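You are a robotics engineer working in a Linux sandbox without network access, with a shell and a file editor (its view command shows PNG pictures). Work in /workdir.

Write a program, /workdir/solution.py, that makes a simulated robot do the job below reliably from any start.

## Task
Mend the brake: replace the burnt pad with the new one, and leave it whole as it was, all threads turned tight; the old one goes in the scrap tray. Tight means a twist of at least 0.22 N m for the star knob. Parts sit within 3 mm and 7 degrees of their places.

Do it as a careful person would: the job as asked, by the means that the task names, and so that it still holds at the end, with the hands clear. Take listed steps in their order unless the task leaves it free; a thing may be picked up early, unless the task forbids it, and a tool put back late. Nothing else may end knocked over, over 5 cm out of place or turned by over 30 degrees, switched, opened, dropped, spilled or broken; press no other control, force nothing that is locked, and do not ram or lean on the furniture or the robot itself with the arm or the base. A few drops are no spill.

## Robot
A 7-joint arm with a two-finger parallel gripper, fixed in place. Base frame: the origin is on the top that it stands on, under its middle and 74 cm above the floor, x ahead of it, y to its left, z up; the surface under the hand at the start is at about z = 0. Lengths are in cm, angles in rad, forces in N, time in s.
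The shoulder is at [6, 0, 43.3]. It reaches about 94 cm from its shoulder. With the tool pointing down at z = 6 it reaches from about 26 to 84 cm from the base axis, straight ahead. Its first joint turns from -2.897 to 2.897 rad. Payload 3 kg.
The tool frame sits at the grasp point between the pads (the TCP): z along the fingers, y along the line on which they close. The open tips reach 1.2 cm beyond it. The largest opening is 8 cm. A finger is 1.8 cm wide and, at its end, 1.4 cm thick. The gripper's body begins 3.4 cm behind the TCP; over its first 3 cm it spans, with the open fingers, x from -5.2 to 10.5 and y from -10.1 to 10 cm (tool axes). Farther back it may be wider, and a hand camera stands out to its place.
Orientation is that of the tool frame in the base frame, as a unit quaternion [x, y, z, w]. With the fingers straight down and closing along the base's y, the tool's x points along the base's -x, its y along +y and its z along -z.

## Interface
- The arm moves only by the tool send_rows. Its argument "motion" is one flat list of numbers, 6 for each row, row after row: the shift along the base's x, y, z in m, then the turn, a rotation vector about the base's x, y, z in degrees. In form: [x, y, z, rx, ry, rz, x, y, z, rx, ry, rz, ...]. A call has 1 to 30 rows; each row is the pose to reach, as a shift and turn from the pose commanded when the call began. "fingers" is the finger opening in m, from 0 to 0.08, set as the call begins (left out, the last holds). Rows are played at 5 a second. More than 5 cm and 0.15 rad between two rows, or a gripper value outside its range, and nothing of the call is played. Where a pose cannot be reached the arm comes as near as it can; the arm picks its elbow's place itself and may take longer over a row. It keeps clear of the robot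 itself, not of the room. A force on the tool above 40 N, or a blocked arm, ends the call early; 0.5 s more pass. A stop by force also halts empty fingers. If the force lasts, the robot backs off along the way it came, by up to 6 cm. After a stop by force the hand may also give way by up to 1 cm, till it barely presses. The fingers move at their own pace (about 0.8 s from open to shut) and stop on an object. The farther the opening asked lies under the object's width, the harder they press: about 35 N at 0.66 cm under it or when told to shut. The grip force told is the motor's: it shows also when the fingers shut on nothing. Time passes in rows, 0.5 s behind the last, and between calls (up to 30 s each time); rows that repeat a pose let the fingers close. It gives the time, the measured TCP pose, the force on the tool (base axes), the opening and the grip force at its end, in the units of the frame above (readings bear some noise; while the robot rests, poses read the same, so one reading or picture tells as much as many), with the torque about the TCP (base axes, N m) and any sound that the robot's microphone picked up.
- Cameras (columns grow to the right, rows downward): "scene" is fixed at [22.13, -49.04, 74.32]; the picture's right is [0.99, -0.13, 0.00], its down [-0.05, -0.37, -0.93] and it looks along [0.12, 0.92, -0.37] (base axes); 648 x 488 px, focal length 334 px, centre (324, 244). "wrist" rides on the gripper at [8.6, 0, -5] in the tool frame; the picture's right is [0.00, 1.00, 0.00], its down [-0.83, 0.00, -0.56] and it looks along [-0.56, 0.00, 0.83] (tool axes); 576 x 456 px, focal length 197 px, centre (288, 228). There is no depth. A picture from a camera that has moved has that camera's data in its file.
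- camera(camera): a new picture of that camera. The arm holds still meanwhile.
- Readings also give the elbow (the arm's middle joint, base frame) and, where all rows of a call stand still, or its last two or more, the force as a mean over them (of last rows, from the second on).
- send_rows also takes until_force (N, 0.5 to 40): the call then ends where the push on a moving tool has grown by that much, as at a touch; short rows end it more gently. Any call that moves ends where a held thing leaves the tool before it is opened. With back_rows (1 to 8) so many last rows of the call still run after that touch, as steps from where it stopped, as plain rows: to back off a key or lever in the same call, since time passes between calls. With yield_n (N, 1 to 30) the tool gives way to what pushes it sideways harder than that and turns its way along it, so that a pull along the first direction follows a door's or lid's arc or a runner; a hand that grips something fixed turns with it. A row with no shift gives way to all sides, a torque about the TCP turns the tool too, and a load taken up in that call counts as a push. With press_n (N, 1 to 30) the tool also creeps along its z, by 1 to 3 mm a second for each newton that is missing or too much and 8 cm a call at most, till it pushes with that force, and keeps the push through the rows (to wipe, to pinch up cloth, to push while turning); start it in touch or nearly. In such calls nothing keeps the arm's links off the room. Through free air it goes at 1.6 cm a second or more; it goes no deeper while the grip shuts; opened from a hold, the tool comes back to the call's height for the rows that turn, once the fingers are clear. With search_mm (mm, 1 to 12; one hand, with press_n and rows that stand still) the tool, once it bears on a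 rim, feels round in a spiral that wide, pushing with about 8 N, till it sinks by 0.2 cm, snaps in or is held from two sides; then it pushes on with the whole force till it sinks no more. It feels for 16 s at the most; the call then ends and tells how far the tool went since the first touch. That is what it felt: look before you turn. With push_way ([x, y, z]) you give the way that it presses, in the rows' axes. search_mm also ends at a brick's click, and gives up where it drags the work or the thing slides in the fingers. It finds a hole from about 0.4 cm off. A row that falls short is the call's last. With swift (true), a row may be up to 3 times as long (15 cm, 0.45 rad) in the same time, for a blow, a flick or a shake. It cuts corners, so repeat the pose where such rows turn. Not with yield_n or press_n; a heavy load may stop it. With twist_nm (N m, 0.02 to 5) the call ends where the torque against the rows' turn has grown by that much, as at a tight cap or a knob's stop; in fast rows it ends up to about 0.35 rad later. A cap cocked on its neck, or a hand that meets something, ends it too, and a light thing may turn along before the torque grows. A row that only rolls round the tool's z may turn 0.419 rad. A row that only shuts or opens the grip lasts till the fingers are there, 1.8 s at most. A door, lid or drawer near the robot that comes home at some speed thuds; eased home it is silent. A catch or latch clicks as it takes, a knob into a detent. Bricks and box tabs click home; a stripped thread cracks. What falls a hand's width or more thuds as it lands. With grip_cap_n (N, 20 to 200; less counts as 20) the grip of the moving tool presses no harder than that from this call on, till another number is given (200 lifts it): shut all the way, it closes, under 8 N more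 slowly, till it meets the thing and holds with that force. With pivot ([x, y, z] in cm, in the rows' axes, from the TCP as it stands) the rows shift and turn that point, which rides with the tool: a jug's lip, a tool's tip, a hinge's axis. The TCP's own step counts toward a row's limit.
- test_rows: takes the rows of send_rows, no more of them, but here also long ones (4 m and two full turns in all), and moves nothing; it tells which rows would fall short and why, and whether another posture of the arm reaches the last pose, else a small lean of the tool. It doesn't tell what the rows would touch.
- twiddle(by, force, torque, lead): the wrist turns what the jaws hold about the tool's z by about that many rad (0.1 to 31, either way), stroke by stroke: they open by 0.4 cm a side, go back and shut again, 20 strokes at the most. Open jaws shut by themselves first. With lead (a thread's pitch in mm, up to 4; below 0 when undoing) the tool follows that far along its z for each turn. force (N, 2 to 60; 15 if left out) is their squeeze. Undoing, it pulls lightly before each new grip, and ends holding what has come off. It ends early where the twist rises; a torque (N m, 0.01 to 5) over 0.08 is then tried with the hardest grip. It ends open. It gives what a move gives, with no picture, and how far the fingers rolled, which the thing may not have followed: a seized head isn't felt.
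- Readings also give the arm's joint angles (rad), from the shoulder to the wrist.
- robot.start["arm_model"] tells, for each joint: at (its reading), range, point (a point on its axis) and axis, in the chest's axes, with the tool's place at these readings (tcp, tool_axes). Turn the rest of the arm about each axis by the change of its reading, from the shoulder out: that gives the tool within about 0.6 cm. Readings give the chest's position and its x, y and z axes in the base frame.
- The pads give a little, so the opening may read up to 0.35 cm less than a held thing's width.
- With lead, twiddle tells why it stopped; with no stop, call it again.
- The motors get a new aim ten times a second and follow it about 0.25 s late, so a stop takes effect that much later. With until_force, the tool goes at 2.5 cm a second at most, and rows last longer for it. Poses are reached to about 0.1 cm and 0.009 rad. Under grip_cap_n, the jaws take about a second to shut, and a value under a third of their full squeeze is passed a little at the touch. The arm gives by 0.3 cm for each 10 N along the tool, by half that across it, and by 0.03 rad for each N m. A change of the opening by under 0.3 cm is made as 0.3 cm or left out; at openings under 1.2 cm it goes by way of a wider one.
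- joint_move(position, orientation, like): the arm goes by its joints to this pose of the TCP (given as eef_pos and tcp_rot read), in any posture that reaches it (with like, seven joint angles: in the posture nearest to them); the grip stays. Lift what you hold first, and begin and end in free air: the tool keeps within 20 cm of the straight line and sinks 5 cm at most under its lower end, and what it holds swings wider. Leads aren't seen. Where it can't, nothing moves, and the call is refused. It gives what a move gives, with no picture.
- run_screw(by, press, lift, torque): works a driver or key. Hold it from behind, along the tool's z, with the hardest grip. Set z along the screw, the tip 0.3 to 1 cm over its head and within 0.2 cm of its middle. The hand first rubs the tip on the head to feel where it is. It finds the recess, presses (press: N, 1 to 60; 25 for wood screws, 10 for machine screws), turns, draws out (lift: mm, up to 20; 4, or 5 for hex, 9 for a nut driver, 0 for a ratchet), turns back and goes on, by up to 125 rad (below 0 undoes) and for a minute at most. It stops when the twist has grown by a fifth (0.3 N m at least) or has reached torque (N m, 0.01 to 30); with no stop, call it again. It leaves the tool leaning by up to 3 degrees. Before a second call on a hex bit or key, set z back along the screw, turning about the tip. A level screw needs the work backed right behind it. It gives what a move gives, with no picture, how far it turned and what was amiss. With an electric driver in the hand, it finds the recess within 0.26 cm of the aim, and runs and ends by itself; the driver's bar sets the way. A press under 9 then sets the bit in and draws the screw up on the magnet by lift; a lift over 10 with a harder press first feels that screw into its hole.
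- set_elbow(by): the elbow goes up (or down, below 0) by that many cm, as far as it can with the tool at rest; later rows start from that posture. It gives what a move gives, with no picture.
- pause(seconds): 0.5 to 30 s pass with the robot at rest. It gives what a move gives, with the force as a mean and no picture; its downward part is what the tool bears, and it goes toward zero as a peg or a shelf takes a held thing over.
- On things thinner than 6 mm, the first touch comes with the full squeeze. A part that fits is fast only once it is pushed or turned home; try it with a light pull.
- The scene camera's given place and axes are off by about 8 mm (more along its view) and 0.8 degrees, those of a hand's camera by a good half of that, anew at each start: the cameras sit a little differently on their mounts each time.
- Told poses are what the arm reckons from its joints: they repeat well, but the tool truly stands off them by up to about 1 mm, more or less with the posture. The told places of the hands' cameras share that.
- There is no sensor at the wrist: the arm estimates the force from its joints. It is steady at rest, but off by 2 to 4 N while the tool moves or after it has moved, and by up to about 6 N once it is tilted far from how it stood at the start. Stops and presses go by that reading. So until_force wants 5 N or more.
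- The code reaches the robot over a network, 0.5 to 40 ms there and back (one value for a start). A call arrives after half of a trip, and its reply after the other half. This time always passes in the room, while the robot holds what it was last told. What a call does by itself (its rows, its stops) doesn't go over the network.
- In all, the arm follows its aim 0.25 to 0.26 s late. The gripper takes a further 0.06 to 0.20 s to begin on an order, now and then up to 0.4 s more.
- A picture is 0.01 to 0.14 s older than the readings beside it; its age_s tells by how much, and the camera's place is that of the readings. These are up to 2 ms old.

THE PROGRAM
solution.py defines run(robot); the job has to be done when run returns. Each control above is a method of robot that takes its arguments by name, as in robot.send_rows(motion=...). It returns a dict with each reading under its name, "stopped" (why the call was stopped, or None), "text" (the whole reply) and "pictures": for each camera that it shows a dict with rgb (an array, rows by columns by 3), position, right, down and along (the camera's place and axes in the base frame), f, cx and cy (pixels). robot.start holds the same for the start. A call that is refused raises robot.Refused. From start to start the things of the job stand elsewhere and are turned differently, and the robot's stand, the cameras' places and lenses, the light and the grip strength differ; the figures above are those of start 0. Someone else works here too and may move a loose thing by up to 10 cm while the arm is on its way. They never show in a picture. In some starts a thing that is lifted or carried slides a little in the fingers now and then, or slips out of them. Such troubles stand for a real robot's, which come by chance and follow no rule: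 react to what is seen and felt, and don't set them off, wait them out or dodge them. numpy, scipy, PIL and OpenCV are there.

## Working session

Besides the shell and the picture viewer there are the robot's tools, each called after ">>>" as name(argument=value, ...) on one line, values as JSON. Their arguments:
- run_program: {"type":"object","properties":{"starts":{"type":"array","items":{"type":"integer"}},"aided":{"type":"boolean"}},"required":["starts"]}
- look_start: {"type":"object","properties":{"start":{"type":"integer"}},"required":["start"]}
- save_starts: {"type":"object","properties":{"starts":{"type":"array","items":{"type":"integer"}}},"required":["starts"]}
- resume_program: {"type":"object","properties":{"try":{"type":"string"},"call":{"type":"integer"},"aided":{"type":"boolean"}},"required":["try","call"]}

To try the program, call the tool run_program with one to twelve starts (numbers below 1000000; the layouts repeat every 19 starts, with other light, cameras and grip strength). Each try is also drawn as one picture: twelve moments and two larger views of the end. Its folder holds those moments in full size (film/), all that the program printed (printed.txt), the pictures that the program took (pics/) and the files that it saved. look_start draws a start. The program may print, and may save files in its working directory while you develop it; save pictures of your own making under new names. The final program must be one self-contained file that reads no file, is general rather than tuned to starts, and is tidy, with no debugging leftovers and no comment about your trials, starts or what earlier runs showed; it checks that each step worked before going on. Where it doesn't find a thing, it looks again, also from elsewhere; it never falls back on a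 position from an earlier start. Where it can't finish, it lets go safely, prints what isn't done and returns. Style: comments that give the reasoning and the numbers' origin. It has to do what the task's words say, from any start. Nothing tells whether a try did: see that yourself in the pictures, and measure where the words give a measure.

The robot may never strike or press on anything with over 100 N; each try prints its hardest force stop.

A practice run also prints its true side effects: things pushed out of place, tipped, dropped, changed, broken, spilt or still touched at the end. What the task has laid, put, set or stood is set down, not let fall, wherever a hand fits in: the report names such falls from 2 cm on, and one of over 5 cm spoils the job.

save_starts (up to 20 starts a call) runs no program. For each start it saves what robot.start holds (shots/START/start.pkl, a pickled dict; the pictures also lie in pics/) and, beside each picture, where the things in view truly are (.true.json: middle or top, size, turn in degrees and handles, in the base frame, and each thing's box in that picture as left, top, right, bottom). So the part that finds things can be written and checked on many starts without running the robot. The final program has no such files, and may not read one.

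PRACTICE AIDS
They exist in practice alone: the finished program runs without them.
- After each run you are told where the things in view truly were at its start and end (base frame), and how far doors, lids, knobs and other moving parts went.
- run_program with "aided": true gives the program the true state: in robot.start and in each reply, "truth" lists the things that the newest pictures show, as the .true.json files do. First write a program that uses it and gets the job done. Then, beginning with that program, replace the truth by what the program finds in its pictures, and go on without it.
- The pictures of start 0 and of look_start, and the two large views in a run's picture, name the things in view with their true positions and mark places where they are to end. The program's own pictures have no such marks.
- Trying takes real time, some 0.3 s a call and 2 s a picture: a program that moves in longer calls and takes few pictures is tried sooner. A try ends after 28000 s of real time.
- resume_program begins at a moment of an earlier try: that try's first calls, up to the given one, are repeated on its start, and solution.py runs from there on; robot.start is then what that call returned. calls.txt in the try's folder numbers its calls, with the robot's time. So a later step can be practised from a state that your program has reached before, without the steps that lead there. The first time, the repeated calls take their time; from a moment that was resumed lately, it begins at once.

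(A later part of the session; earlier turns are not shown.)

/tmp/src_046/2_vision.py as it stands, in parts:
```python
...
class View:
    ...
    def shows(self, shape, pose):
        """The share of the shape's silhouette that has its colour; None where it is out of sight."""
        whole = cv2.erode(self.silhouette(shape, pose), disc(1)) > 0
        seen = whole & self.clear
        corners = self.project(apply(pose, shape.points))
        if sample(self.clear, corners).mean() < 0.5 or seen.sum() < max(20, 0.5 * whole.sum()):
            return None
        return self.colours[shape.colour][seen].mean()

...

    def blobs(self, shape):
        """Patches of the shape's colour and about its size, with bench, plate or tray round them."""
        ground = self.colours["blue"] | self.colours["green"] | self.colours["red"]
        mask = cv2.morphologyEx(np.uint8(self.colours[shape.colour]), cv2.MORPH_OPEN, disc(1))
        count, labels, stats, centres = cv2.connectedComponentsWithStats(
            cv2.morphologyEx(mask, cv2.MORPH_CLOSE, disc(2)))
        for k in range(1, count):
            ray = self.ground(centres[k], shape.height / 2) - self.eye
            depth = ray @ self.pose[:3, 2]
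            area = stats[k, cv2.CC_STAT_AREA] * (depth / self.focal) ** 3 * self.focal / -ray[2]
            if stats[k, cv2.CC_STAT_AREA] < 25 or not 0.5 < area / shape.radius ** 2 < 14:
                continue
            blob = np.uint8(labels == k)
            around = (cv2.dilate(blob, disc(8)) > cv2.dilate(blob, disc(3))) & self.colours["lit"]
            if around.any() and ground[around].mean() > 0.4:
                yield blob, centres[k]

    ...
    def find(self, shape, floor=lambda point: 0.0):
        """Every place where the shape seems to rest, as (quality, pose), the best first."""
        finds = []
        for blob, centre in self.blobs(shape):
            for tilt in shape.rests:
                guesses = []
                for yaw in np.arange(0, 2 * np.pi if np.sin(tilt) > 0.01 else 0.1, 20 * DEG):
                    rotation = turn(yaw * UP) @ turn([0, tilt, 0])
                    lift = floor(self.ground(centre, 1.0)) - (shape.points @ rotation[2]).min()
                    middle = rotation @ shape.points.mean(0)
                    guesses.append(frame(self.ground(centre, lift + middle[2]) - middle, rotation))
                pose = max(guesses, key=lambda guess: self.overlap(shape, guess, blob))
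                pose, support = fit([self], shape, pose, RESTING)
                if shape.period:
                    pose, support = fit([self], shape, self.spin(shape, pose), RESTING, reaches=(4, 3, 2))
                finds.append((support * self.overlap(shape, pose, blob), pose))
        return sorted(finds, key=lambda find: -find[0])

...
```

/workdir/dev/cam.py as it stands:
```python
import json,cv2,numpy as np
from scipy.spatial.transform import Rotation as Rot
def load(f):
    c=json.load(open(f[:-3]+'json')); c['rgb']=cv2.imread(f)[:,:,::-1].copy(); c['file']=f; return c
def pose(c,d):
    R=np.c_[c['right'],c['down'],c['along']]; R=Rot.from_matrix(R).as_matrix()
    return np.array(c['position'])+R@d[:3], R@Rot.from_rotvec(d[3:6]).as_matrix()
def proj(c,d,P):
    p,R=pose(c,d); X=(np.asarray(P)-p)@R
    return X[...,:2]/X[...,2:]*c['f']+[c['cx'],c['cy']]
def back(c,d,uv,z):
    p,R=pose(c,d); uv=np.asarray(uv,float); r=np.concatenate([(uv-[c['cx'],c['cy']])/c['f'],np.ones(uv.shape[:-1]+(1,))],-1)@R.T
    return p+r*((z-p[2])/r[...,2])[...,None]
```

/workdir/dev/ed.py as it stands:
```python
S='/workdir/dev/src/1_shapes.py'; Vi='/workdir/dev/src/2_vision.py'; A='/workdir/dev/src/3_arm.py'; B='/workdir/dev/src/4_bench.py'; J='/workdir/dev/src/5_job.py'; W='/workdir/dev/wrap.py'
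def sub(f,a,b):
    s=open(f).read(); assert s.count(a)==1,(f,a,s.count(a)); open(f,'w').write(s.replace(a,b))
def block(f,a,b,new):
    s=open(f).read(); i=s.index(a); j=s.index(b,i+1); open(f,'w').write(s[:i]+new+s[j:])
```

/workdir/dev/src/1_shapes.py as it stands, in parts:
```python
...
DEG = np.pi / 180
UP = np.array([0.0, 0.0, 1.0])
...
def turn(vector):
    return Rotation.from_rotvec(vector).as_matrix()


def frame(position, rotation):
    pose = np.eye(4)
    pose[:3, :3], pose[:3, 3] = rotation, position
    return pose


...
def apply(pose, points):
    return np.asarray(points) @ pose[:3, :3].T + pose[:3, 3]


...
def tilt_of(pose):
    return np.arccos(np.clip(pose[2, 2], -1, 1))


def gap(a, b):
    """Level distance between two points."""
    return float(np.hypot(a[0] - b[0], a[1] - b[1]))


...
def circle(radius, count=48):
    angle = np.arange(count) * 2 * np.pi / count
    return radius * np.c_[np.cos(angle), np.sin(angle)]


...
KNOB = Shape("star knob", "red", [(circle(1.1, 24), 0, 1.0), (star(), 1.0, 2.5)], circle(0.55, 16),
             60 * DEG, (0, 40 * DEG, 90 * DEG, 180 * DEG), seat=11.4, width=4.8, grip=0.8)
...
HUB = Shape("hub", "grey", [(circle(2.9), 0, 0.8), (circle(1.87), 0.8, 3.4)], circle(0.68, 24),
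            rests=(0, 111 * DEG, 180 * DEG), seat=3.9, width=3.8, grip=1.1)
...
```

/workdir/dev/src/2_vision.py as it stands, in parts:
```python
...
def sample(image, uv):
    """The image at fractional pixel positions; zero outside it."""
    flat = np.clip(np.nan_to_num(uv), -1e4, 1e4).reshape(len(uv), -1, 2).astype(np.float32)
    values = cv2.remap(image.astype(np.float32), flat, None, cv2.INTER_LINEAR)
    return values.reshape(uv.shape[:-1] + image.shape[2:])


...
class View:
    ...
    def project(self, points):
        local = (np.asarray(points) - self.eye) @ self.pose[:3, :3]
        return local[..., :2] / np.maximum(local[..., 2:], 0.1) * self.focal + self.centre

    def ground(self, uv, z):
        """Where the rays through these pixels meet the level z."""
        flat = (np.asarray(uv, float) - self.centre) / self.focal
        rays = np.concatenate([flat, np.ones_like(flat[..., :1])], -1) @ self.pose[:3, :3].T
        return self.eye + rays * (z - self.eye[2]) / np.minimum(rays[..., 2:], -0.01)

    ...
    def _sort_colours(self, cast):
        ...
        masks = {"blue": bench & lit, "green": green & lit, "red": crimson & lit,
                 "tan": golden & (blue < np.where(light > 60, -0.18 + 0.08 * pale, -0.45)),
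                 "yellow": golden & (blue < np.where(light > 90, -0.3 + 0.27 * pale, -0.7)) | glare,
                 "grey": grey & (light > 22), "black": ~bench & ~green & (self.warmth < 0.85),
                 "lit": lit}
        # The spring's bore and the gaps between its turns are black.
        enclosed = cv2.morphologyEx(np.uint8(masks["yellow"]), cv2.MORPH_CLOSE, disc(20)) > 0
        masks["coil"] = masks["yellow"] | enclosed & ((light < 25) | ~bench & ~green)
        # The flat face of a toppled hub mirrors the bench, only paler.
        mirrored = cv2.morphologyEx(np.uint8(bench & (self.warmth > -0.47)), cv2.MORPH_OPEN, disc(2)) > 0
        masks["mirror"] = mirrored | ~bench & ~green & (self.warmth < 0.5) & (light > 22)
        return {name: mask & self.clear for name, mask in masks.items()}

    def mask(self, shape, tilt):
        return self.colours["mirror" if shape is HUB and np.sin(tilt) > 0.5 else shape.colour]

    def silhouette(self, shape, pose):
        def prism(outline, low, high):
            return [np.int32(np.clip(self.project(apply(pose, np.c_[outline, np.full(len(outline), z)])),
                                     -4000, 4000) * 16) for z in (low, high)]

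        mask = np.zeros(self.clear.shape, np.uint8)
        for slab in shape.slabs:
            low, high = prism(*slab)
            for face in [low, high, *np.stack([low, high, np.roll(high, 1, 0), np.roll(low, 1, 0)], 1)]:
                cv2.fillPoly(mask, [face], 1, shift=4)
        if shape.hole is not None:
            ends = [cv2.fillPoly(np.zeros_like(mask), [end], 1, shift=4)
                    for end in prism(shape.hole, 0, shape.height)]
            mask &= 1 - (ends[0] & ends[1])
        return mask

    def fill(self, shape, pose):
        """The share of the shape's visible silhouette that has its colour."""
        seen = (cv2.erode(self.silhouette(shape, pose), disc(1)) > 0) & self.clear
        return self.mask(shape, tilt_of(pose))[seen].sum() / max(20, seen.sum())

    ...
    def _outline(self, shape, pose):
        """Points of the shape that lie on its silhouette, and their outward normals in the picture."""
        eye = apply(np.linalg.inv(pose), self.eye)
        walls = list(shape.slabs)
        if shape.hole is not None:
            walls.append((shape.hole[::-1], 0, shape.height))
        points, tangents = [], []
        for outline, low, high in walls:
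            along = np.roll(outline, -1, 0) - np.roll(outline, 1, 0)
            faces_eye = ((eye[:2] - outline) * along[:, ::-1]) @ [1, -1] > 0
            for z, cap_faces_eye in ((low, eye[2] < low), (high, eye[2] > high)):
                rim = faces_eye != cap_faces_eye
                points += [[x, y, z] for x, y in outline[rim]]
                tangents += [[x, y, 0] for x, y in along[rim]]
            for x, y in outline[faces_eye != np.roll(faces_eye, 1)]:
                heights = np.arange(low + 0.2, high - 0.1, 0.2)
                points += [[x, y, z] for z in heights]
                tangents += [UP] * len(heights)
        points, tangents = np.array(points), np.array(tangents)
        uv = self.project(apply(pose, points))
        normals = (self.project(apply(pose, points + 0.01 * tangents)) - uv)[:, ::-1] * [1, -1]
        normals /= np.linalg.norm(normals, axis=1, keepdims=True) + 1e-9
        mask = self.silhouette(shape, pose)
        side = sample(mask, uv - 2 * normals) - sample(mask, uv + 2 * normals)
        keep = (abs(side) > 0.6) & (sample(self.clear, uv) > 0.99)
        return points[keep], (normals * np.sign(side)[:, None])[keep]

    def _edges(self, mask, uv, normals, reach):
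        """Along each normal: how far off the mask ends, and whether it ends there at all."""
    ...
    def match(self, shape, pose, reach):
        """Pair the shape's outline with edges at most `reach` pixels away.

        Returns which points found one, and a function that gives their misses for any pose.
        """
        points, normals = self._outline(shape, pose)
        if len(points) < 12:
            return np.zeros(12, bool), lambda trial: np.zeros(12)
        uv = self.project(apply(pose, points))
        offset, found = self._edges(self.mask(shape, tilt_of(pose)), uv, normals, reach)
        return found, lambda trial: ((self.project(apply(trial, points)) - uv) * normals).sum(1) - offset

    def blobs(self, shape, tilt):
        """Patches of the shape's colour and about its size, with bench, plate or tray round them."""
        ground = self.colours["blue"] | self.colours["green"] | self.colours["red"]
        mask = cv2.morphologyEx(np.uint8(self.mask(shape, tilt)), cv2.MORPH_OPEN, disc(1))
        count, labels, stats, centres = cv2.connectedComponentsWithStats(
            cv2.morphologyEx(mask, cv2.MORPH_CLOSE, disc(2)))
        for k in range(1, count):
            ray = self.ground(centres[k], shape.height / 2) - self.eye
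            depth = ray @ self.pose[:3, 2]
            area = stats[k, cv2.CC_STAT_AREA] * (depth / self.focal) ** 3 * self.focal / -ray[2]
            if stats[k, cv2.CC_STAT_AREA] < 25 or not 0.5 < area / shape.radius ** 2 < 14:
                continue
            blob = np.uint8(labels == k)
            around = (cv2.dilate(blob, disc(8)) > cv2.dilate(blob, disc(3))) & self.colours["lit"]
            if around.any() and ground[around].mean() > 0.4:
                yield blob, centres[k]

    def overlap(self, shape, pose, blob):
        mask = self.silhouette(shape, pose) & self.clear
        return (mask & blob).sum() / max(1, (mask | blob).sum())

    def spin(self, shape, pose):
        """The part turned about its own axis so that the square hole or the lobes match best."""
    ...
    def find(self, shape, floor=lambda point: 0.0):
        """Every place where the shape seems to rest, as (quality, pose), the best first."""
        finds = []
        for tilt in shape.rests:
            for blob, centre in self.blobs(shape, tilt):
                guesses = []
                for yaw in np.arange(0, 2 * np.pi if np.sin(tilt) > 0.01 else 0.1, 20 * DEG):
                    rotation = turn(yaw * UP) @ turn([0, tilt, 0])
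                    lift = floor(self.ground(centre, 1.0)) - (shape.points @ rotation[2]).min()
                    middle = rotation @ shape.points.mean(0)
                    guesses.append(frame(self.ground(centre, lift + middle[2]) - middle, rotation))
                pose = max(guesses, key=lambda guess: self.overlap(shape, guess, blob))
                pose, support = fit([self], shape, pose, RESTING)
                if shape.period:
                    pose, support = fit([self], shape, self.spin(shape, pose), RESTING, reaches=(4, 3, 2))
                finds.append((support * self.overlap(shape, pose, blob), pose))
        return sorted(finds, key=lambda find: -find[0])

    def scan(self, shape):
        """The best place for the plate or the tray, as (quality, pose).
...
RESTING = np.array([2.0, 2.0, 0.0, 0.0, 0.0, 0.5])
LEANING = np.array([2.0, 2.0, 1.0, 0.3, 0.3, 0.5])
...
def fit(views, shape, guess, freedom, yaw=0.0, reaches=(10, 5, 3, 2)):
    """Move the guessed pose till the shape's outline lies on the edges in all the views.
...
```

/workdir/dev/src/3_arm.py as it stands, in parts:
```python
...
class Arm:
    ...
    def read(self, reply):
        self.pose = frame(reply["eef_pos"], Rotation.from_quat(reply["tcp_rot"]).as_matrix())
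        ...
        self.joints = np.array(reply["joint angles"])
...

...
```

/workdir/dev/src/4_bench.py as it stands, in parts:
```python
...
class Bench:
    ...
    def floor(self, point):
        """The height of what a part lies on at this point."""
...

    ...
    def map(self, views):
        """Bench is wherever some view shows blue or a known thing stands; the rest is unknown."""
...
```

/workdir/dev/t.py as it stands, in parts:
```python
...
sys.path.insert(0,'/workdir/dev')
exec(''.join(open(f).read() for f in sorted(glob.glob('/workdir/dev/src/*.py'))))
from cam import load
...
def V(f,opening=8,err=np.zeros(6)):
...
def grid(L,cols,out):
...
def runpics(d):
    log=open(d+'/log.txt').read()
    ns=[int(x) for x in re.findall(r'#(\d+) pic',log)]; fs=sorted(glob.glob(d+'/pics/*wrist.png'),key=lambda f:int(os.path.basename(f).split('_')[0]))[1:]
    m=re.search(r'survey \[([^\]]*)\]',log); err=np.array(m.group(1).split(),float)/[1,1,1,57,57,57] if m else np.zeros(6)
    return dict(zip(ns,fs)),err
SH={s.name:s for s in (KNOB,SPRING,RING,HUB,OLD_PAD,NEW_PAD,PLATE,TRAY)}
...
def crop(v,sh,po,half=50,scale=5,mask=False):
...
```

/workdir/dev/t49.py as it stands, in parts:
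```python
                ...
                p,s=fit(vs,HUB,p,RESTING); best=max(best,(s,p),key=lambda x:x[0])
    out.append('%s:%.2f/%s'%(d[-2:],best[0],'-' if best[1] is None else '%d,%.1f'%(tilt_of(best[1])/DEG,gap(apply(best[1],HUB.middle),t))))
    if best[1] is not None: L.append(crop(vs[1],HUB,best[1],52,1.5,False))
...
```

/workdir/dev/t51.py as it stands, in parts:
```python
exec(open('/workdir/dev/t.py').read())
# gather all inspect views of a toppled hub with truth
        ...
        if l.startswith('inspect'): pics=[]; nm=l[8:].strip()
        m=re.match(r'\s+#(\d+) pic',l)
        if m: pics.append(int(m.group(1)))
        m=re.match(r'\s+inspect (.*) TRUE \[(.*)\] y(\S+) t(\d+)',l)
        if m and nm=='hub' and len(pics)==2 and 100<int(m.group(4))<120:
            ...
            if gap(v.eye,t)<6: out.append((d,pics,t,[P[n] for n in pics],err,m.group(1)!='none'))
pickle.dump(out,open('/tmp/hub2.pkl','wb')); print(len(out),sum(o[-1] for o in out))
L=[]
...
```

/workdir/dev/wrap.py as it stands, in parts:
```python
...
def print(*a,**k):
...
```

View /tmp/o.png

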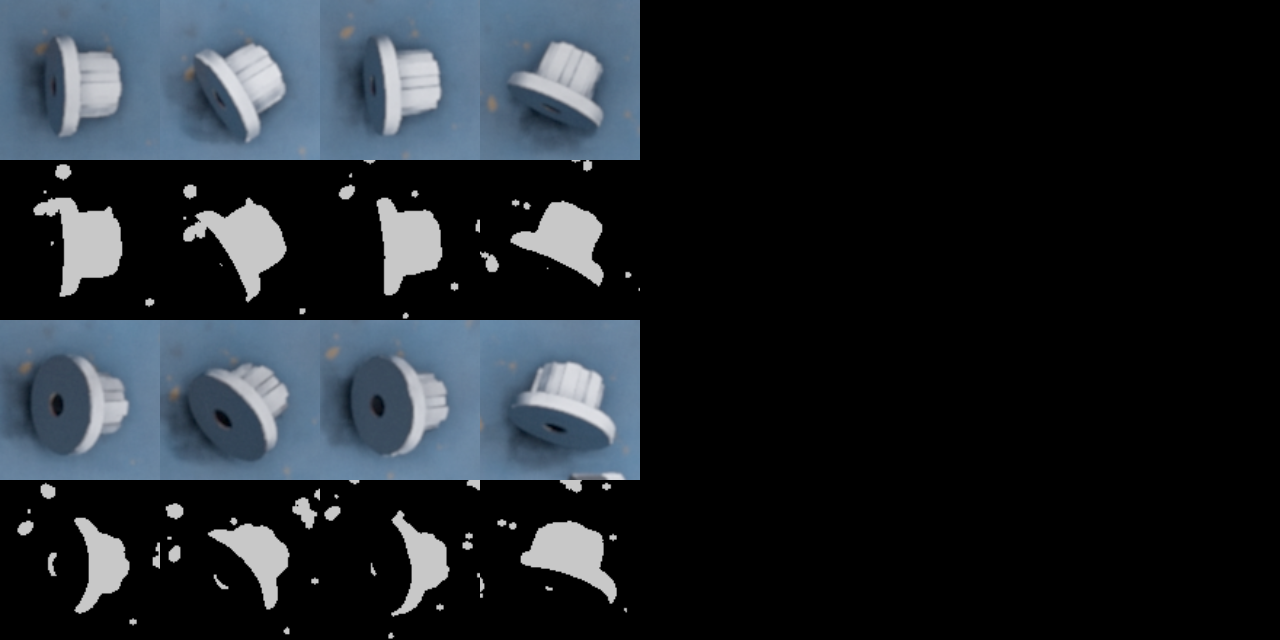

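```bash
cd /workdir; cp -r dev/src /tmp/src_before_face; cat > dev/t52.py <<'EOF'
exec(open('/workdir/dev/t.py').read())
from multiprocessing import Pool
def one(o):
    d,ns,t,fs,err,ok=o
    vs=[V(f,8,err) for f in fs]
    best=(0,None,0)
    for v in vs:
        for q,p in v.find(HUB):
            if q>0.2 and gap(p[:3,3],t)<6:
                p,s=fit(vs,HUB,p,RESTING); best=max(best,(s,p,q),key=lambda x:x[0])
    good=best[1] is not None and best[0]>0.55 and abs(tilt_of(best[1])/DEG-111)<5 and gap(apply(best[1],HUB.middle),t)<0.4
    return good,'%s:%.2f/%s'%(d[-2:],best[0],'-' if best[1] is None else '%d,%.1f'%(tilt_of(best[1])/DEG,gap(apply(best[1],HUB.middle),t))), None if best[1] is None else crop(vs[1],HUB,best[1],52,1.5,False)
R=Pool(8).map(one,pickle.load(open('/tmp/hub2.pkl','rb')))
print(sum(r[0] for r in R),' '.join(r[1] for r in R)); grid(([r[2] for r in R if not r[0] and r[2] is not None]+[r[2] for r in R if r[0]])[:24],8,'/tmp/o.png')
EOF
OMP_NUM_THREADS=1 python3 dev/t52.py
python3 - <<'EOF'
exec(open('dev/ed.py').read())
block(Vi,'''        # The flat face of a toppled hub mirrors the bench, only paler.''','''        return {name: mask & self.clear''','')
block(Vi,'''    def mask(self, shape, tilt):''','''    def silhouette(''','''    def _mirrors(self, shape, pose):
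        """True if the eye looks into the polished underside of a toppled hub, which then shows the bench."""
        return shape is HUB and np.sin(tilt_of(pose)) > 0.5 and (self.eye - pose[:3, 3]) @ pose[:3, 2] < 0

''')
sub(Vi,'''            mask &= 1 - (ends[0] & ends[1])
''','''            mask &= 1 - (ends[0] & ends[1])
        if self._mirrors(shape, pose):
            cv2.fillPoly(mask, prism(*shape.slabs[0])[:1], 0, shift=4)
''')
sub(Vi,'''        eye = apply(np.linalg.inv(pose), self.eye)
''','''        eye, mirrors = apply(np.linalg.inv(pose), self.eye), self._mirrors(shape, pose)
''')
sub(Vi,'''((low, eye[2] < low), (high, eye[2] > high))''','''((low, eye[2] < low and not mirrors), (high, eye[2] > high))''')
sub(Vi,'self.mask(shape, tilt_of(pose))[seen]','self.colours[shape.colour][seen]')
sub(Vi,'self._edges(self.mask(shape, tilt_of(pose)), uv','self._edges(self.colours[shape.colour], uv')
sub(Vi,'def blobs(self, shape, tilt)','def blobs(self, shape)')
sub(Vi,'np.uint8(self.mask(shape, tilt))','np.uint8(self.colours[shape.colour])')
sub(Vi,'''        for tilt in shape.rests:
            for blob, centre in self.blobs(shape, tilt):
''','''        for blob, centre in self.blobs(shape):
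            for tilt in shape.rests:
''')
EOF
OMP_NUM_THREADS=1 python3 dev/t52.py
```

```text
33 78:0.75/111,0.1 78:0.00/- 78:0.29/111,0.4 78:0.00/- 78:0.29/111,0.5 78:0.29/111,0.4 78:0.00/- 79:0.91/111,0.2 79:0.89/111,0.2 82:0.71/111,0.1 82:0.75/111,0.2 82:0.75/111,0.2 82:0.68/111,0.2 82:0.78/111,0.2 82:0.65/111,0.2 82:0.69/111,0.2 94:0.76/111,0.0 95:0.26/111,1.0 95:0.65/111,0.1 99:0.76/111,0.1 99:0.55/111,0.2 99:0.55/111,0.2 99:0.66/111,0.2 99:0.64/111,0.1 99:0.49/111,0.1 99:0.56/111,0.1 99:0.67/111,0.1 99:0.56/111,0.3 99:0.66/111,0.2 99:0.57/111,0.2 99:0.60/111,0.2 99:0.62/111,0.2 99:0.59/111,0.2 99:0.65/111,0.2 99:0.70/111,0.2 99:0.60/111,0.1 99:0.62/111,0.2 99:0.63/111,0.3 99:0.66/111,0.2 20:0.81/111,0.1 20:0.86/111,0.1 21:0.65/111,0.2 21:0.62/111,0.1
26 78:0.00/- 78:0.23/111,1.6 78:0.72/111,0.1 78:0.29/111,0.8 78:0.00/- 78:0.40/111,1.0 78:0.34/111,0.4 79:0.25/0,0.4 79:0.25/0,0.4 82:0.23/111,0.5 82:0.00/- 82:0.00/- 82:0.79/111,0.2 82:0.00/- 82:0.00/- 82:0.93/111,0.2 94:0.00/- 95:0.75/111,0.1 95:0.00/- 99:0.88/111,0.1 99:0.82/111,0.2 99:0.89/111,0.2 99:0.90/111,0.2 99:0.90/111,0.1 99:0.80/111,0.1 99:0.81/111,0.1 99:0.97/111,0.1 99:0.83/111,0.2 99:0.87/111,0.2 99:0.89/111,0.2 99:0.92/111,0.2 99:0.96/111,0.2 99:0.77/111,0.2 99:0.92/111,0.2 99:0.85/111,0.2 99:0.85/111,0.1 99:0.89/111,0.2 99:0.88/111,0.2 99:0.00/- 20:0.86/111,0.1 20:0.00/- 21:0.85/111,0.2 21:0.83/111,0.1
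```

View /tmp/o.png

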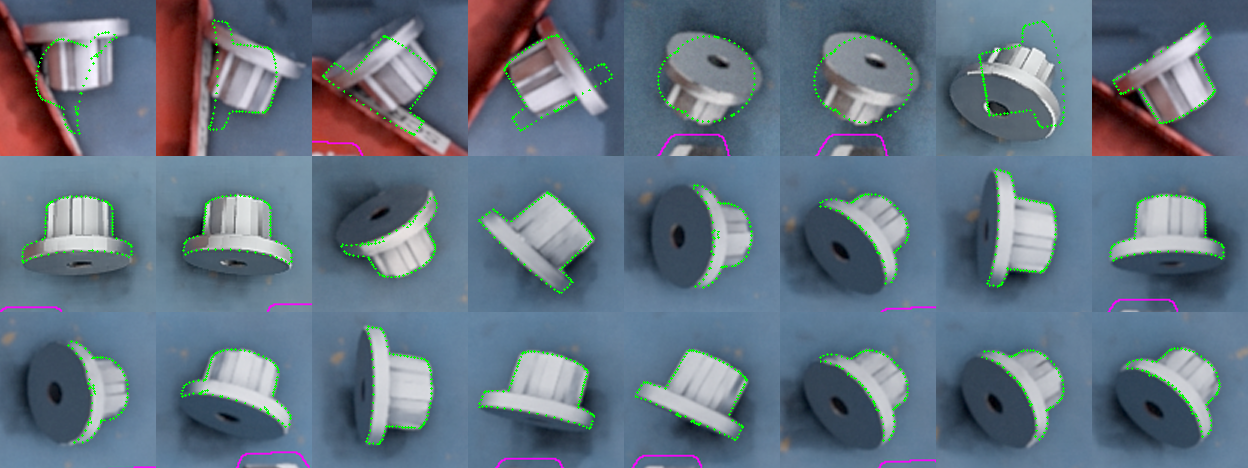

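```bash
cd /workdir; python3 - <<'EOF'
exec(open('dev/ed.py').read())
block(Vi,'''    def _mirrors(self, shape, pose):''','''    def silhouette(''','''    def _mirrors(self, shape, pose):
        """True if the polished underside of a toppled hub shows, and in this light looks like the bench."""
        if shape is not HUB or np.sin(tilt_of(pose)) < 0.5 or (self.eye - pose[:3, 3]) @ pose[:3, 2] > 0:
            return False
        face = np.pad(circle(0.7 * HUB.radius), ((0, 0), (0, 1)))
        return sample(self.colours["blue"], self.project(apply(pose, face))).mean() > 0.5

''')
EOF
OMP_NUM_THREADS=1 python3 dev/t52.py
cat > dev/t53.py <<'EOF'
exec(open('/workdir/dev/t.py').read())
for k,(d,ns,t,fs,err,ok) in enumerate(pickle.load(open('/tmp/hub2.pkl','rb'))):
    if k in (1,4,9,10,11,13,14,16,18,38,40):
        print(k,d[-4:],[[('%.2f'%q,'%d'%(tilt_of(p)/DEG),'%.1f'%gap(apply(p,HUB.middle),t)) for q,p in V(f,8,err).find(HUB) if gap(p[:3,3],t)<6] for f in fs])
EOF
python3 dev/t53.py
```

```text
28 78:0.00/- 78:0.23/111,1.6 78:0.72/111,0.1 78:0.00/- 78:0.00/- 78:0.38/111,0.9 78:0.63/111,0.0 79:0.91/111,0.2 79:0.91/111,0.2 82:0.00/- 82:0.00/- 82:0.00/- 82:0.80/111,0.2 82:0.00/- 82:0.00/- 82:0.93/111,0.2 94:0.00/- 95:0.76/111,0.1 95:0.00/- 99:0.88/111,0.1 99:0.82/111,0.2 99:0.89/111,0.2 99:0.90/111,0.2 99:0.90/110,0.1 99:0.80/111,0.1 99:0.81/111,0.1 99:0.97/111,0.1 99:0.83/111,0.2 99:0.87/111,0.2 99:0.89/111,0.2 99:0.92/111,0.2 99:0.96/111,0.2 99:0.77/111,0.2 99:0.92/111,0.2 99:0.85/111,0.2 99:0.85/111,0.1 99:0.89/111,0.2 99:0.88/111,0.2 99:0.00/- 20:0.86/111,0.1 20:0.00/- 21:0.84/111,0.2 21:0.00/-
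1 2078 [[('0.21', '111', '1.7'), ('0.08', '0', '2.9'), ('0.05', '180', '2.6')], [('0.18', '111', '0.8'), ('0.13', '0', '0.7'), ('0.07', '180', '1.7')]]
4 2078 [[('0.16', '111', '2.0'), ('0.04', '0', '2.7'), ('0.04', '180', '2.6')], [('0.15', '111', '0.7'), ('0.09', '0', '1.8'), ('0.05', '180', '1.2')]]
9 2082 [[('0.14', '111', '0.4'), ('0.07', '0', '0.2'), ('0.02', '180', '1.0')], [('0.09', '111', '0.3'), ('0.05', '0', '2.0'), ('0.03', '180', '1.2')]]
10 2082 [[('0.07', '111', '0.2'), ('0.05', '0', '0.3'), ('0.02', '180', '1.0')], [('0.16', '111', '0.5'), ('0.13', '0', '0.9'), ('0.05', '180', '1.2')]]
11 2082 [[('0.16', '111', '0.6'), ('0.07', '0', '0.3'), ('0.02', '180', '1.0')], [('0.10', '111', '0.3'), ('0.05', '0', '2.0'), ('0.03', '180', '0.9')]]
13 2082 [[('0.17', '111', '0.5'), ('0.05', '0', '0.2'), ('0.01', '180', '1.0')], [('0.14', '111', '0.5'), ('0.12', '0', '1.0'), ('0.04', '180', '1.4')]]
14 2082 [[('0.06', '111', '0.7'), ('0.06', '0', '0.3'), ('0.01', '180', '1.0')], [('0.17', '0', '1.2'), ('0.16', '111', '0.6'), ('0.10', '180', '1.1')]]
16 2094 [[('0.19', '111', '0.7'), ('0.07', '0', '0.2'), ('0.02', '180', '1.1')], [('0.18', '111', '0.5'), ('0.07', '0', '1.6'), ('0.05', '180', '1.4')]]
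18 2095 [[('0.16', '111', '0.7'), ('0.07', '0', '0.1'), ('0.02', '180', '1.1')], [('0.12', '111', '0.5'), ('0.08', '0', '1.0'), ('0.05', '180', '1.0')]]
38 2099 [[('0.20', '111', '0.5'), ('0.05', '0', '0.4'), ('0.02', '180', '1.0')], [('0.17', '111', '0.6'), ('0.07', '0', '2.0'), ('0.03', '180', '1.4')]]
40 2120 [[('0.12', '111', '1.2'), ('0.09', '0', '0.4'), ('0.03', '180', '1.1')], [('0.13', '111', '0.4'), ('0.11', '0', '1.2'), ('0.03', '180', '1.4')]]
```

```bash
cd /workdir; cp -r dev/src /tmp/src_grey_face; cp /tmp/src_before_face/2_vision.py dev/src/; python3 - <<'EOF'
exec(open('dev/ed.py').read())
sub(Vi,'''    def silhouette(''','''    def _mirrors(self, shape, pose):
        """True if the underside of a toppled hub shows, and in this light cannot be told from the bench."""
        if shape is not HUB or np.sin(tilt_of(pose)) < 0.5 or (self.eye - pose[:3, 3]) @ pose[:3, 2] > 0:
            return False
        face = np.pad(circle(0.7 * HUB.radius), ((0, 0), (0, 1)))
        return sample(self.colours["mirror"], self.project(apply(pose, face))).mean() < 0.5

    def silhouette(''')
sub(Vi,'''            mask &= 1 - (ends[0] & ends[1])
''','''            mask &= 1 - (ends[0] & ends[1])
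        if self._mirrors(shape, pose):
            cv2.fillPoly(mask, prism(*shape.slabs[0])[:1], 0, shift=4)
''')
sub(Vi,'''        eye = apply(np.linalg.inv(pose), self.eye)
''','''        eye, mirrors = apply(np.linalg.inv(pose), self.eye), self._mirrors(shape, pose)
''')
sub(Vi,'''((low, eye[2] < low), (high, eye[2] > high))''','''((low, eye[2] < low and not mirrors), (high, eye[2] > high))''')
EOF
OMP_NUM_THREADS=1 python3 dev/t52.py
cat > dev/t54.py <<'EOF'
exec(open('/workdir/dev/t.py').read())
L=[]
for k,o in enumerate(pickle.load(open('/tmp/hub2.pkl','rb'))):
  if k in (1,4,9,10,16,18,38,40):
    a=[]
    for f in o[3][:1]:
        v=V(f,8,o[4]); c=np.int32(v.project(o[2])); box=np.s_[c[1]-55:c[1]+55,c[0]-55:c[0]+55]
        im=(255*(v.rgb[box][:,:,::-1]/255.)**0.7).astype('u1'); ms=[np.dstack([v.colours[n][box]*200]*3).astype('u1') for n in('grey','mirror')]
        a+=[cv2.resize(x,(160,160)) for x in [im]+ms]
    L.append(np.vstack(a))
grid(L,8,'/tmp/o.png')
EOF
python3 dev/t54.py
```

```text
36 78:0.75/111,0.1 78:0.00/- 78:0.29/111,0.4 78:0.00/- 78:0.29/111,0.5 78:0.29/111,0.4 78:0.00/- 79:0.91/111,0.2 79:0.89/111,0.2 82:0.71/111,0.1 82:0.75/111,0.2 82:0.75/111,0.2 82:0.81/111,0.2 82:0.78/111,0.2 82:0.65/111,0.2 82:0.89/111,0.2 94:0.76/111,0.0 95:0.26/111,1.0 95:0.70/111,0.1 99:0.94/111,0.1 99:0.80/111,0.2 99:0.87/111,0.2 99:0.95/110,0.2 99:0.95/110,0.1 99:0.80/111,0.1 99:0.81/111,0.1 99:0.97/111,0.1 99:0.83/111,0.2 99:0.86/111,0.2 99:0.89/111,0.2 99:0.92/111,0.2 99:0.96/111,0.2 99:0.82/111,0.2 99:0.94/111,0.2 99:0.85/111,0.2 99:0.85/110,0.1 99:0.89/111,0.2 99:0.91/111,0.2 99:0.77/111,0.2 20:0.81/111,0.1 20:0.86/111,0.1 21:0.77/111,0.2 21:0.80/111,0.1
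```

View /tmp/o.png

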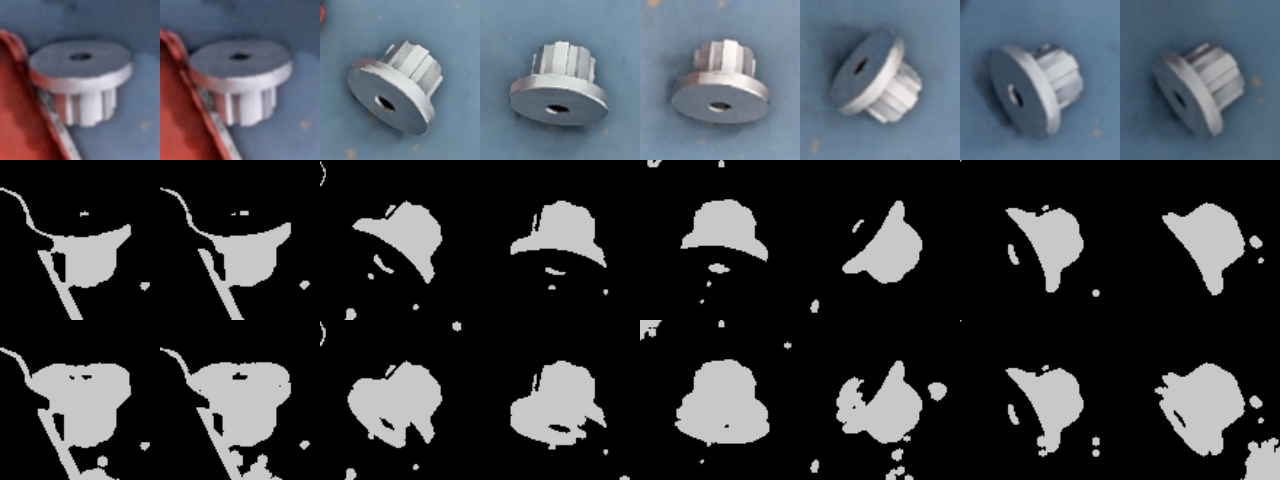

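```bash
cd /workdir; cp -r dev/src /tmp/src_mirror_face; cp /tmp/src_grey_face/2_vision.py dev/src/; python3 - <<'EOF'
exec(open('dev/ed.py').read())
block(Vi,'''    def find(self, shape''','''    def scan(''','''    def _placed(self, shape, rotation, centre, floor):
        """The shape turned like this and resting on the floor, its silhouette centred on a pixel."""
        lift, middle = floor - (shape.points @ rotation[2]).min(), rotation @ shape.points.mean(0)
        aim = self.ground(centre, lift + middle[2])
        shown = cv2.moments(self.silhouette(shape, frame(aim - middle, rotation)) & self.clear)
        drawn = np.array([shown["m10"], shown["m01"]]) / shown["m00"] if shown["m00"] else centre
        return frame(2 * aim - self.ground(drawn, aim[2]) - middle, rotation)

    def find(self, shape, floor=lambda point: 0.0):
        """Every place where the shape seems to rest, as (quality, pose), the best first."""
        finds = []
        for blob, centre in self.blobs(shape):
            level = floor(self.ground(centre, 1.0))
            for tilt in shape.rests:
                guesses = [self._placed(shape, turn(yaw * UP) @ turn([0, tilt, 0]), centre, level)
                           for yaw in np.arange(0, 2 * np.pi if np.sin(tilt) > 0.01 else 0.1, 20 * DEG)]
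                pose = max(guesses, key=lambda guess: self.overlap(shape, guess, blob))
                pose, support = fit([self], shape, pose, RESTING)
                if shape.period:
                    pose, support = fit([self], shape, self.spin(shape, pose), RESTING, reaches=(4, 3, 2))
                finds.append((support * self.overlap(shape, pose, blob), pose))
        return sorted(finds, key=lambda find: -find[0])

''')
EOF
OMP_NUM_THREADS=1 python3 dev/t52.py; cp dev/src/2_vision.py /tmp/v_adaptive.py;  python3 - <<'EOF'
exec(open('dev/ed.py').read())
block(Vi,'''    def _mirrors(self, shape, pose):''','''    def silhouette(''','''    def _mirrors(self, shape, pose):
        """True if the eye looks into the polished underside of a toppled hub, which then shows the bench."""
        return shape is HUB and np.sin(tilt_of(pose)) > 0.5 and (self.eye - pose[:3, 3]) @ pose[:3, 2] < 0

''')
EOF
OMP_NUM_THREADS=1 python3 dev/t52.py; cp dev/src/2_vision.py /tmp/v_always.py
```

```text
38 78:0.31/111,0.8 78:0.00/- 78:0.71/111,0.1 78:0.00/- 78:0.75/111,0.0 78:0.39/111,0.9 78:0.62/111,0.0 79:0.91/111,0.2 79:0.90/111,0.2 82:0.79/111,0.2 82:0.85/111,0.2 82:0.86/111,0.2 82:0.79/111,0.2 82:0.89/111,0.2 82:0.64/111,0.2 82:0.93/111,0.2 94:0.00/- 95:0.77/111,0.1 95:0.84/111,0.1 99:0.88/111,0.1 99:0.82/111,0.2 99:0.89/111,0.2 99:0.90/111,0.2 99:0.90/111,0.1 99:0.80/111,0.1 99:0.80/111,0.1 99:0.96/111,0.1 99:0.83/111,0.2 99:0.86/111,0.2 99:0.89/111,0.2 99:0.92/111,0.2 99:0.96/111,0.2 99:0.77/111,0.2 99:0.92/111,0.2 99:0.86/111,0.2 99:0.86/111,0.1 99:0.89/111,0.2 99:0.88/111,0.2 99:0.70/111,0.2 20:0.86/111,0.1 20:0.91/111,0.1 21:0.85/111,0.2 21:0.83/111,0.1
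39 78:0.75/111,0.0 78:0.36/111,0.4 78:0.72/111,0.1 78:0.59/111,0.1 78:0.75/111,0.0 78:0.39/111,1.0 78:0.63/111,0.0 79:0.25/0,0.4 79:0.23/180,0.8 82:0.79/111,0.2 82:0.85/111,0.2 82:0.86/111,0.2 82:0.80/111,0.2 82:0.89/111,0.2 82:0.65/111,0.2 82:0.93/111,0.2 94:0.76/111,0.1 95:0.76/111,0.1 95:0.84/111,0.1 99:0.88/111,0.1 99:0.82/111,0.2 99:0.89/111,0.2 99:0.90/111,0.2 99:0.90/110,0.1 99:0.81/111,0.1 99:0.81/111,0.1 99:0.96/111,0.1 99:0.83/111,0.2 99:0.87/111,0.2 99:0.89/111,0.2 99:0.92/111,0.2 99:0.96/111,0.2 99:0.77/111,0.2 99:0.91/111,0.2 99:0.86/111,0.2 99:0.85/111,0.1 99:0.89/111,0.2 99:0.88/111,0.2 99:0.73/111,0.2 20:0.86/111,0.1 20:0.91/111,0.1 21:0.85/111,0.2 21:0.83/111,0.1
```

```bash
cd /workdir; cp /tmp/v_adaptive.py dev/src/2_vision.py; python3 - <<'EOF'
exec(open('dev/ed.py').read())
sub(Vi,'''        return sample(self.colours["blue"], self.project(apply(pose, face))).mean() > 0.5''','''        return sample(self.colours["grey"], self.project(apply(pose, face))).mean() < 0.9''')
EOF
OMP_NUM_THREADS=1 python3 dev/t52.py | cut -c1-400
cat > dev/t55.py <<'EOF'
# regression of find/inspect on all saved inspect views with truth
import sys
exec(open('/workdir/dev/t.py').read().replace('/workdir/dev/src',sys.argv[1]))
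from multiprocessing import Pool
if not os.path.exists('/tmp/insp.pkl'):
    out=[]
    for d in sorted(glob.glob('/workdir/runs/05[5-9]_*')+glob.glob('/workdir/runs/06*')):
        if not os.path.exists(d+'/log.txt'): continue
        try: P,err=runpics(d)
        except Exception: continue
        pics=[];over=None;last=None;n=0
        for l in open(d+'/log.txt'):
            if l.startswith('inspect'): pics=[]; nm=l[8:].strip(); over=last
            m=re.match(r'\s+#(\d+) pic',l)
            if m: pics.append(int(m.group(1))); last=pics[-1]
            m=re.match(r'\s+inspect (.*) TRUE \[(.*)\] y(\S+) t(\d+)',l)
            if m and len(pics)==2 and pics[1] in P and n<5:
                t=np.array(m.group(2).split(','),float); v=V(P[pics[0]],8,err)
                if gap(v.eye,t)<6: out.append((d,nm,t,int(m.group(4)),[P[n] for n in [over]+pics],err)); n+=1
    pickle.dump(out,open('/tmp/insp.pkl','wb'))
def one(o):
    d,nm,t,tilt,fs,err=o; sh=SH[nm]
    vs=[V(f,8,err) for f in fs]; t0=time.process_time()
    fl=lambda p:0.0
    ov=[q for q,p in vs[0].find(sh) if gap(apply(p,sh.middle),t)<3]; dt=time.process_time()-t0
    best=(0.55,None)
    for v in vs[1:]:
        for q,g in v.find(sh):
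            if q>0.2 and gap(g[:3,3],t)<6:
                for fr,db in ((RESTING,0),(LEANING,.1)):
                    p,s=fit(vs[1:],sh,g,fr)
                    if s-db>best[0] and apply(p,sh.points)[:,2].min()>-.2: best=(s-db,p)
    p=best[1]
    sym=lambda a:a if sh in (KNOB,HUB) else min(a,180-a)
    state='none' if p is None else 'ok' if abs(sym(tilt_of(p)/DEG)-sym(tilt))<10 and gap(apply(p,sh.middle),t)<0.6 else 'WRONG'
    return state,max(ov,default=0),dt
O=pickle.load(open('/tmp/insp.pkl','rb')); R=Pool(8).map(one,O)
print(len(O),Counter(r[0] for r in R),'overview seen',sum(r[1]>0.2 for r in R),'time %.2f'%np.mean([r[2] for r in R]))
print(' '.join('%d:%s/%s/t%d/%s/%.2f'%(k,o[0][-4:],o[1][-4:],o[3],r[0],r[1]) for k,(o,r) in enumerate(zip(O,R)) if r[0]!='ok'))
EOF
nproc; OMP_NUM_THREADS=1 python3 dev/t55.py /tmp/src_before_face;  OMP_NUM_THREADS=1 python3 dev/t55.py /workdir/dev/src
```

```text
41 78:0.75/111,0.0 78:0.36/111,0.4 78:0.72/111,0.1 78:0.58/111,0.1 78:0.75/111,0.0 78:0.39/111,1.0 78:0.63/111,0.0 79:0.91/111,0.2 79:0.90/111,0.2 82:0.79/111,0.2 82:0.85/111,0.2 82:0.86/111,0.2 82:0.80/111,0.2 82:0.89/111,0.2 82:0.65/111,0.2 82:0.93/111,0.2 94:0.76/111,0.1 95:0.76/111,0.1 95:0.84/111,0.1 99:0.88/111,0.1 99:0.82/111,0.2 99:0.89/111,0.2 99:0.90/111,0.2 99:0.90/110,0.1 99:0.81/111,0
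2
193 Counter({'ok': 186, 'none': 7}) overview seen 188 time 0.33
84:2073/ pad/t29/none/0.46 103:2078/hub/t111/none/0.67 104:2078/hub/t111/none/0.20 105:2078/hub/t111/none/0.72 172:2095/hub/t111/none/0.00 183:2099/hub/t111/none/0.24 184:2099/hub/t111/none/0.26
193 Counter({'ok': 190, 'none': 2, 'WRONG': 1}) overview seen 188 time 0.34
84:2073/ pad/t29/none/0.44 103:2078/hub/t111/none/0.69 133:2085/knob/t90/WRONG/0.56
```

```bash
cd /workdir; cat > dev/t56.py <<'EOF'
exec(open('/workdir/dev/t.py').read())
O=pickle.load(open('/tmp/insp.pkl','rb')); L=[]
for k in (133,):
    d,nm,t,tilt,fs,err=O[k]; sh=SH[nm]; vs=[V(f,8,err) for f in fs[1:]]
    for v in vs:
        for q,g in v.find(sh):
            if q>0.2 and gap(g[:3,3],t)<6:
                for fr,db in ((RESTING,0),(LEANING,.1)):
                    p,s=fit(vs,sh,g,fr); print('%.2f %.2f tilt %.0f'%(q,s-db,tilt_of(p)/DEG),apply(p,sh.middle)-t)
EOF
python3 dev/t56.py
```

```text
0.58 0.66 tilt 90 [ 0.43 -1.07 -0.04]
0.58 0.58 tilt 92 [ 0.46 -1.09 -0.06]
0.44 0.64 tilt 90 [ 0.45 -1.06 -0.09]
0.44 0.55 tilt 92 [ 0.47 -1.09 -0.02]
```

```bash
cd /workdir; cat > dev/t56.py <<'EOF'
import sys
exec(open('/workdir/dev/t.py').read().replace('/workdir/dev/src',sys.argv[1]))
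O=pickle.load(open('/tmp/insp.pkl','rb')); L=[]
for k in (133,):
    d,nm,t,tilt,fs,err=O[k]; sh=SH[nm]; vs=[V(f,8,err) for f in fs[1:]]
    for v in vs:
        for q,g in v.find(sh):
            if q>0.2 and gap(g[:3,3],t)<6:
                p,s=fit(vs,sh,g,RESTING); print('%.2f %.2f tilt %.0f'%(q,s,tilt_of(p)/DEG),apply(p,sh.middle)-t); L+= [crop(w,sh,p,45,2.5) for w in vs]
grid(L[:4],4,sys.argv[2])
EOF
python3 dev/t56.py /tmp/src_before_face /tmp/a.png; python3 dev/t56.py /workdir/dev/src /tmp/b.png; python3 -c "
import cv2,numpy as np
cv2.imwrite('/tmp/o.png',np.vstack([cv2.imread('/tmp/a.png'),cv2.imread('/tmp/b.png')]))"
```

```text
0.62 0.74 tilt 90 [-0.01 -0.17 -0.09]
0.45 0.63 tilt 90 [ 0.45 -1.06 -0.09]
0.58 0.66 tilt 90 [ 0.43 -1.07 -0.04]
0.44 0.64 tilt 90 [ 0.45 -1.06 -0.09]
```

View /tmp/o.png

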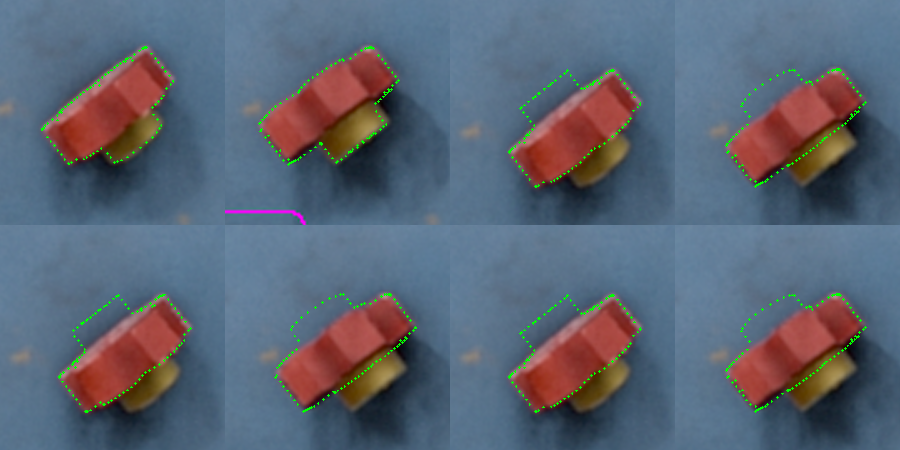

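```bash
cd /workdir; python3 - <<'EOF'
exec(open('dev/ed.py').read())
sub(Vi,'''        mask = self.silhouette(shape, pose) & self.clear
        return (mask & blob).sum() / max(1, (mask | blob).sum())
''','''        """Bare bench in the silhouette counts twice: other colours, like the knob's brass boss, may belong."""
        mask = self.silhouette(shape, pose) & self.clear
        return (mask & blob).sum() / max(1, (mask | blob).sum() + (mask & self.colours["blue"]).sum())
''')
EOF
OMP_NUM_THREADS=1 python3 dev/t55.py /workdir/dev/src; OMP_NUM_THREADS=1 python3 dev/t52.py | cut -c1-150; python3 dev/t56.py /workdir/dev/src /tmp/b.png
```

```text
193 Counter({'ok': 191, 'none': 2}) overview seen 187 time 0.32
84:2073/ pad/t29/none/0.44 103:2078/hub/t111/none/0.64
41 78:0.75/111,0.0 78:0.36/111,0.4 78:0.72/111,0.1 78:0.58/111,0.1 78:0.75/111,0.0 78:0.39/111,1.0 78:0.63/111,0.0 79:0.91/111,0.2 79:0.90/111,0.2 82:
0.62 0.74 tilt 90 [-0.01 -0.17 -0.09]
0.39 0.64 tilt 90 [ 0.45 -1.06 -0.09]
```

```bash
cd /workdir; for d in runs/06[1-3]_* runs/05[89]_* runs/060_*; do awk -v d=${d#runs/} '/^[a-z]/{cur=$1} /^   choose/{for(i=1;i<=NF;i++) if($i=="cost") c=$(i+1); if(c>4.5) print d,cur,c,$0}' $d/log.txt; done | cut -c1-130 | awk '{k=$2; n[k]++; if($3>m[k]){m[k]=$3; e[k]=$0}} END{for(k in n) print n[k],e[k]}'; echo; grep -h "^   choose" runs/06[1-3]_*/log.txt | wc -l; for d in runs/06[1-7]_* runs/05[89]_* runs/060_*; do awk -v d=${d#runs/} '/^[a-z]/{cur=$1} /^   choose/{for(i=1;i<=NF;i++) if($i=="cost") c=$(i+1); if(c>6 && (cur=="inspect"||cur=="search"||cur=="unscrew"||cur=="tighten")) print d,cur,c,$2,$3,$4}' $d/log.txt; done | tr '\n' ';' | cut -c1-2500
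```

```text
4 061_start24 inspect 17.25    choose [ 32.01 -11.63  11.05] tw113 yaw89 p34 cost 17.25 (best 17.25) via z31
3 058_start2021 thread 61.63    choose [46.61 24.4   4.67] tw-46 yaw-15 p48 cost 61.63 (best 0.27) via z36
19 058_start2022 pick 14.35    choose [39.35 43.21  1.63] tw72 yaw124 p-28 cost 14.35 (best 14.35) via z30
5 058_start2022 park 15.36    choose [44.25 32.46  2.4 ] tw82 yaw123 p52 cost 15.36 (best 15.36) via z7

1248
061_start24 inspect 15.45 [ 31.71 -11.54;061_start24 inspect 17.25 [ 32.01 -11.63;062_start24 inspect 10.04 [47.23 46.56 11.05];062_start24 inspect 11.97 [59.59 -1.69 11.05];064_start2073 inspect 80.65 [-34.92 17.62 11.08];064_start2073 inspect 80.56 [-29.74 22.48 11.01];064_start2073 inspect 14.01 [69.51 36.26 11.08];066_start2078 inspect 21.40 [39.72 62.44 11.09];066_start2078 inspect 19.83 [79.86 34.25 11.09];066_start2078 inspect 6.41 [13.75 31.15 23.09];066_start2078 inspect 27.83 [45.37 66.91 11.09];066_start2078 inspect 6.72 [52.13 64.63 11.13];066_start2078 inspect 12.84 [ 39.82 -38.54;066_start2078 inspect 12.54 [ 8.63 20.21;066_start2078 inspect 8.88 [13.89 24.77 18.14];066_start2078 inspect 13.20 [ 13.94 -29.77;066_start2078 inspect 7.08 [ 44.03 -36.53;066_start2078 inspect 20.91 [ 6.86 -32.;066_start2078 inspect 6.47 [ 13.3 -29.09;066_start2078 inspect 43.79 [ 4.64 -15.88;066_start2078 inspect 50.25 [ 7.75 -22.36;066_start2078 inspect 15.59 [40.18 60.67 11.09];066_start2078 inspect 19.18 [79.46 34.11 11.09];066_start2078 inspect 44.52 [45.61 68.45 11.09];066_start2078 inspect 9.01 [51.43 64.61 11.09];066_start2078 inspect 20.09 [39.81 61.29 11.09];066_start2082 inspect 20.31 [67.76 20.55 11.03];066_start2082 inspect 68.66 [17. 23.99 11.03];066_start2082 inspect 25.85 [16.2 16.97 11.06];066_start2082 inspect 19.13 [69.55 20.42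 11.03];066_start2082 inspect 72.03 [89.62 22.99 11.03];066_start2082 inspect 19.48 [90.72 15.96 10.91];067_start2087 inspect 10.34 [53.84 6.69 11.09];067_start2087 inspect 15.61 [36.23 -6.5 11.09];067_start2095 inspect 80.27 [-40.59 9.4 11.11];067_start2095 inspect 69.53 [-42.59 2.73 11.14];067_start2095 inspect 23.26 [-11.09 42.67 11.11];067_start2095 inspect 8.16 [-6.07 45.21 11.11];067_start2095 inspect 8.15 [-4.05 75.35 11.11];067_start2096 inspect 13.38 [-33.51 -17.58 11.07];067_start2096 inspect 9.33 [-28.67 -22.77 11.08];067_start2096 inspect 16.95 [-36.52 -26.87 11.07];067_start2096 inspect 11.15 [-29.49 -27.13 11.13];awk: fatal: cannot open file `runs/065_start2075/log.txt' for reading: No such file or directory
```

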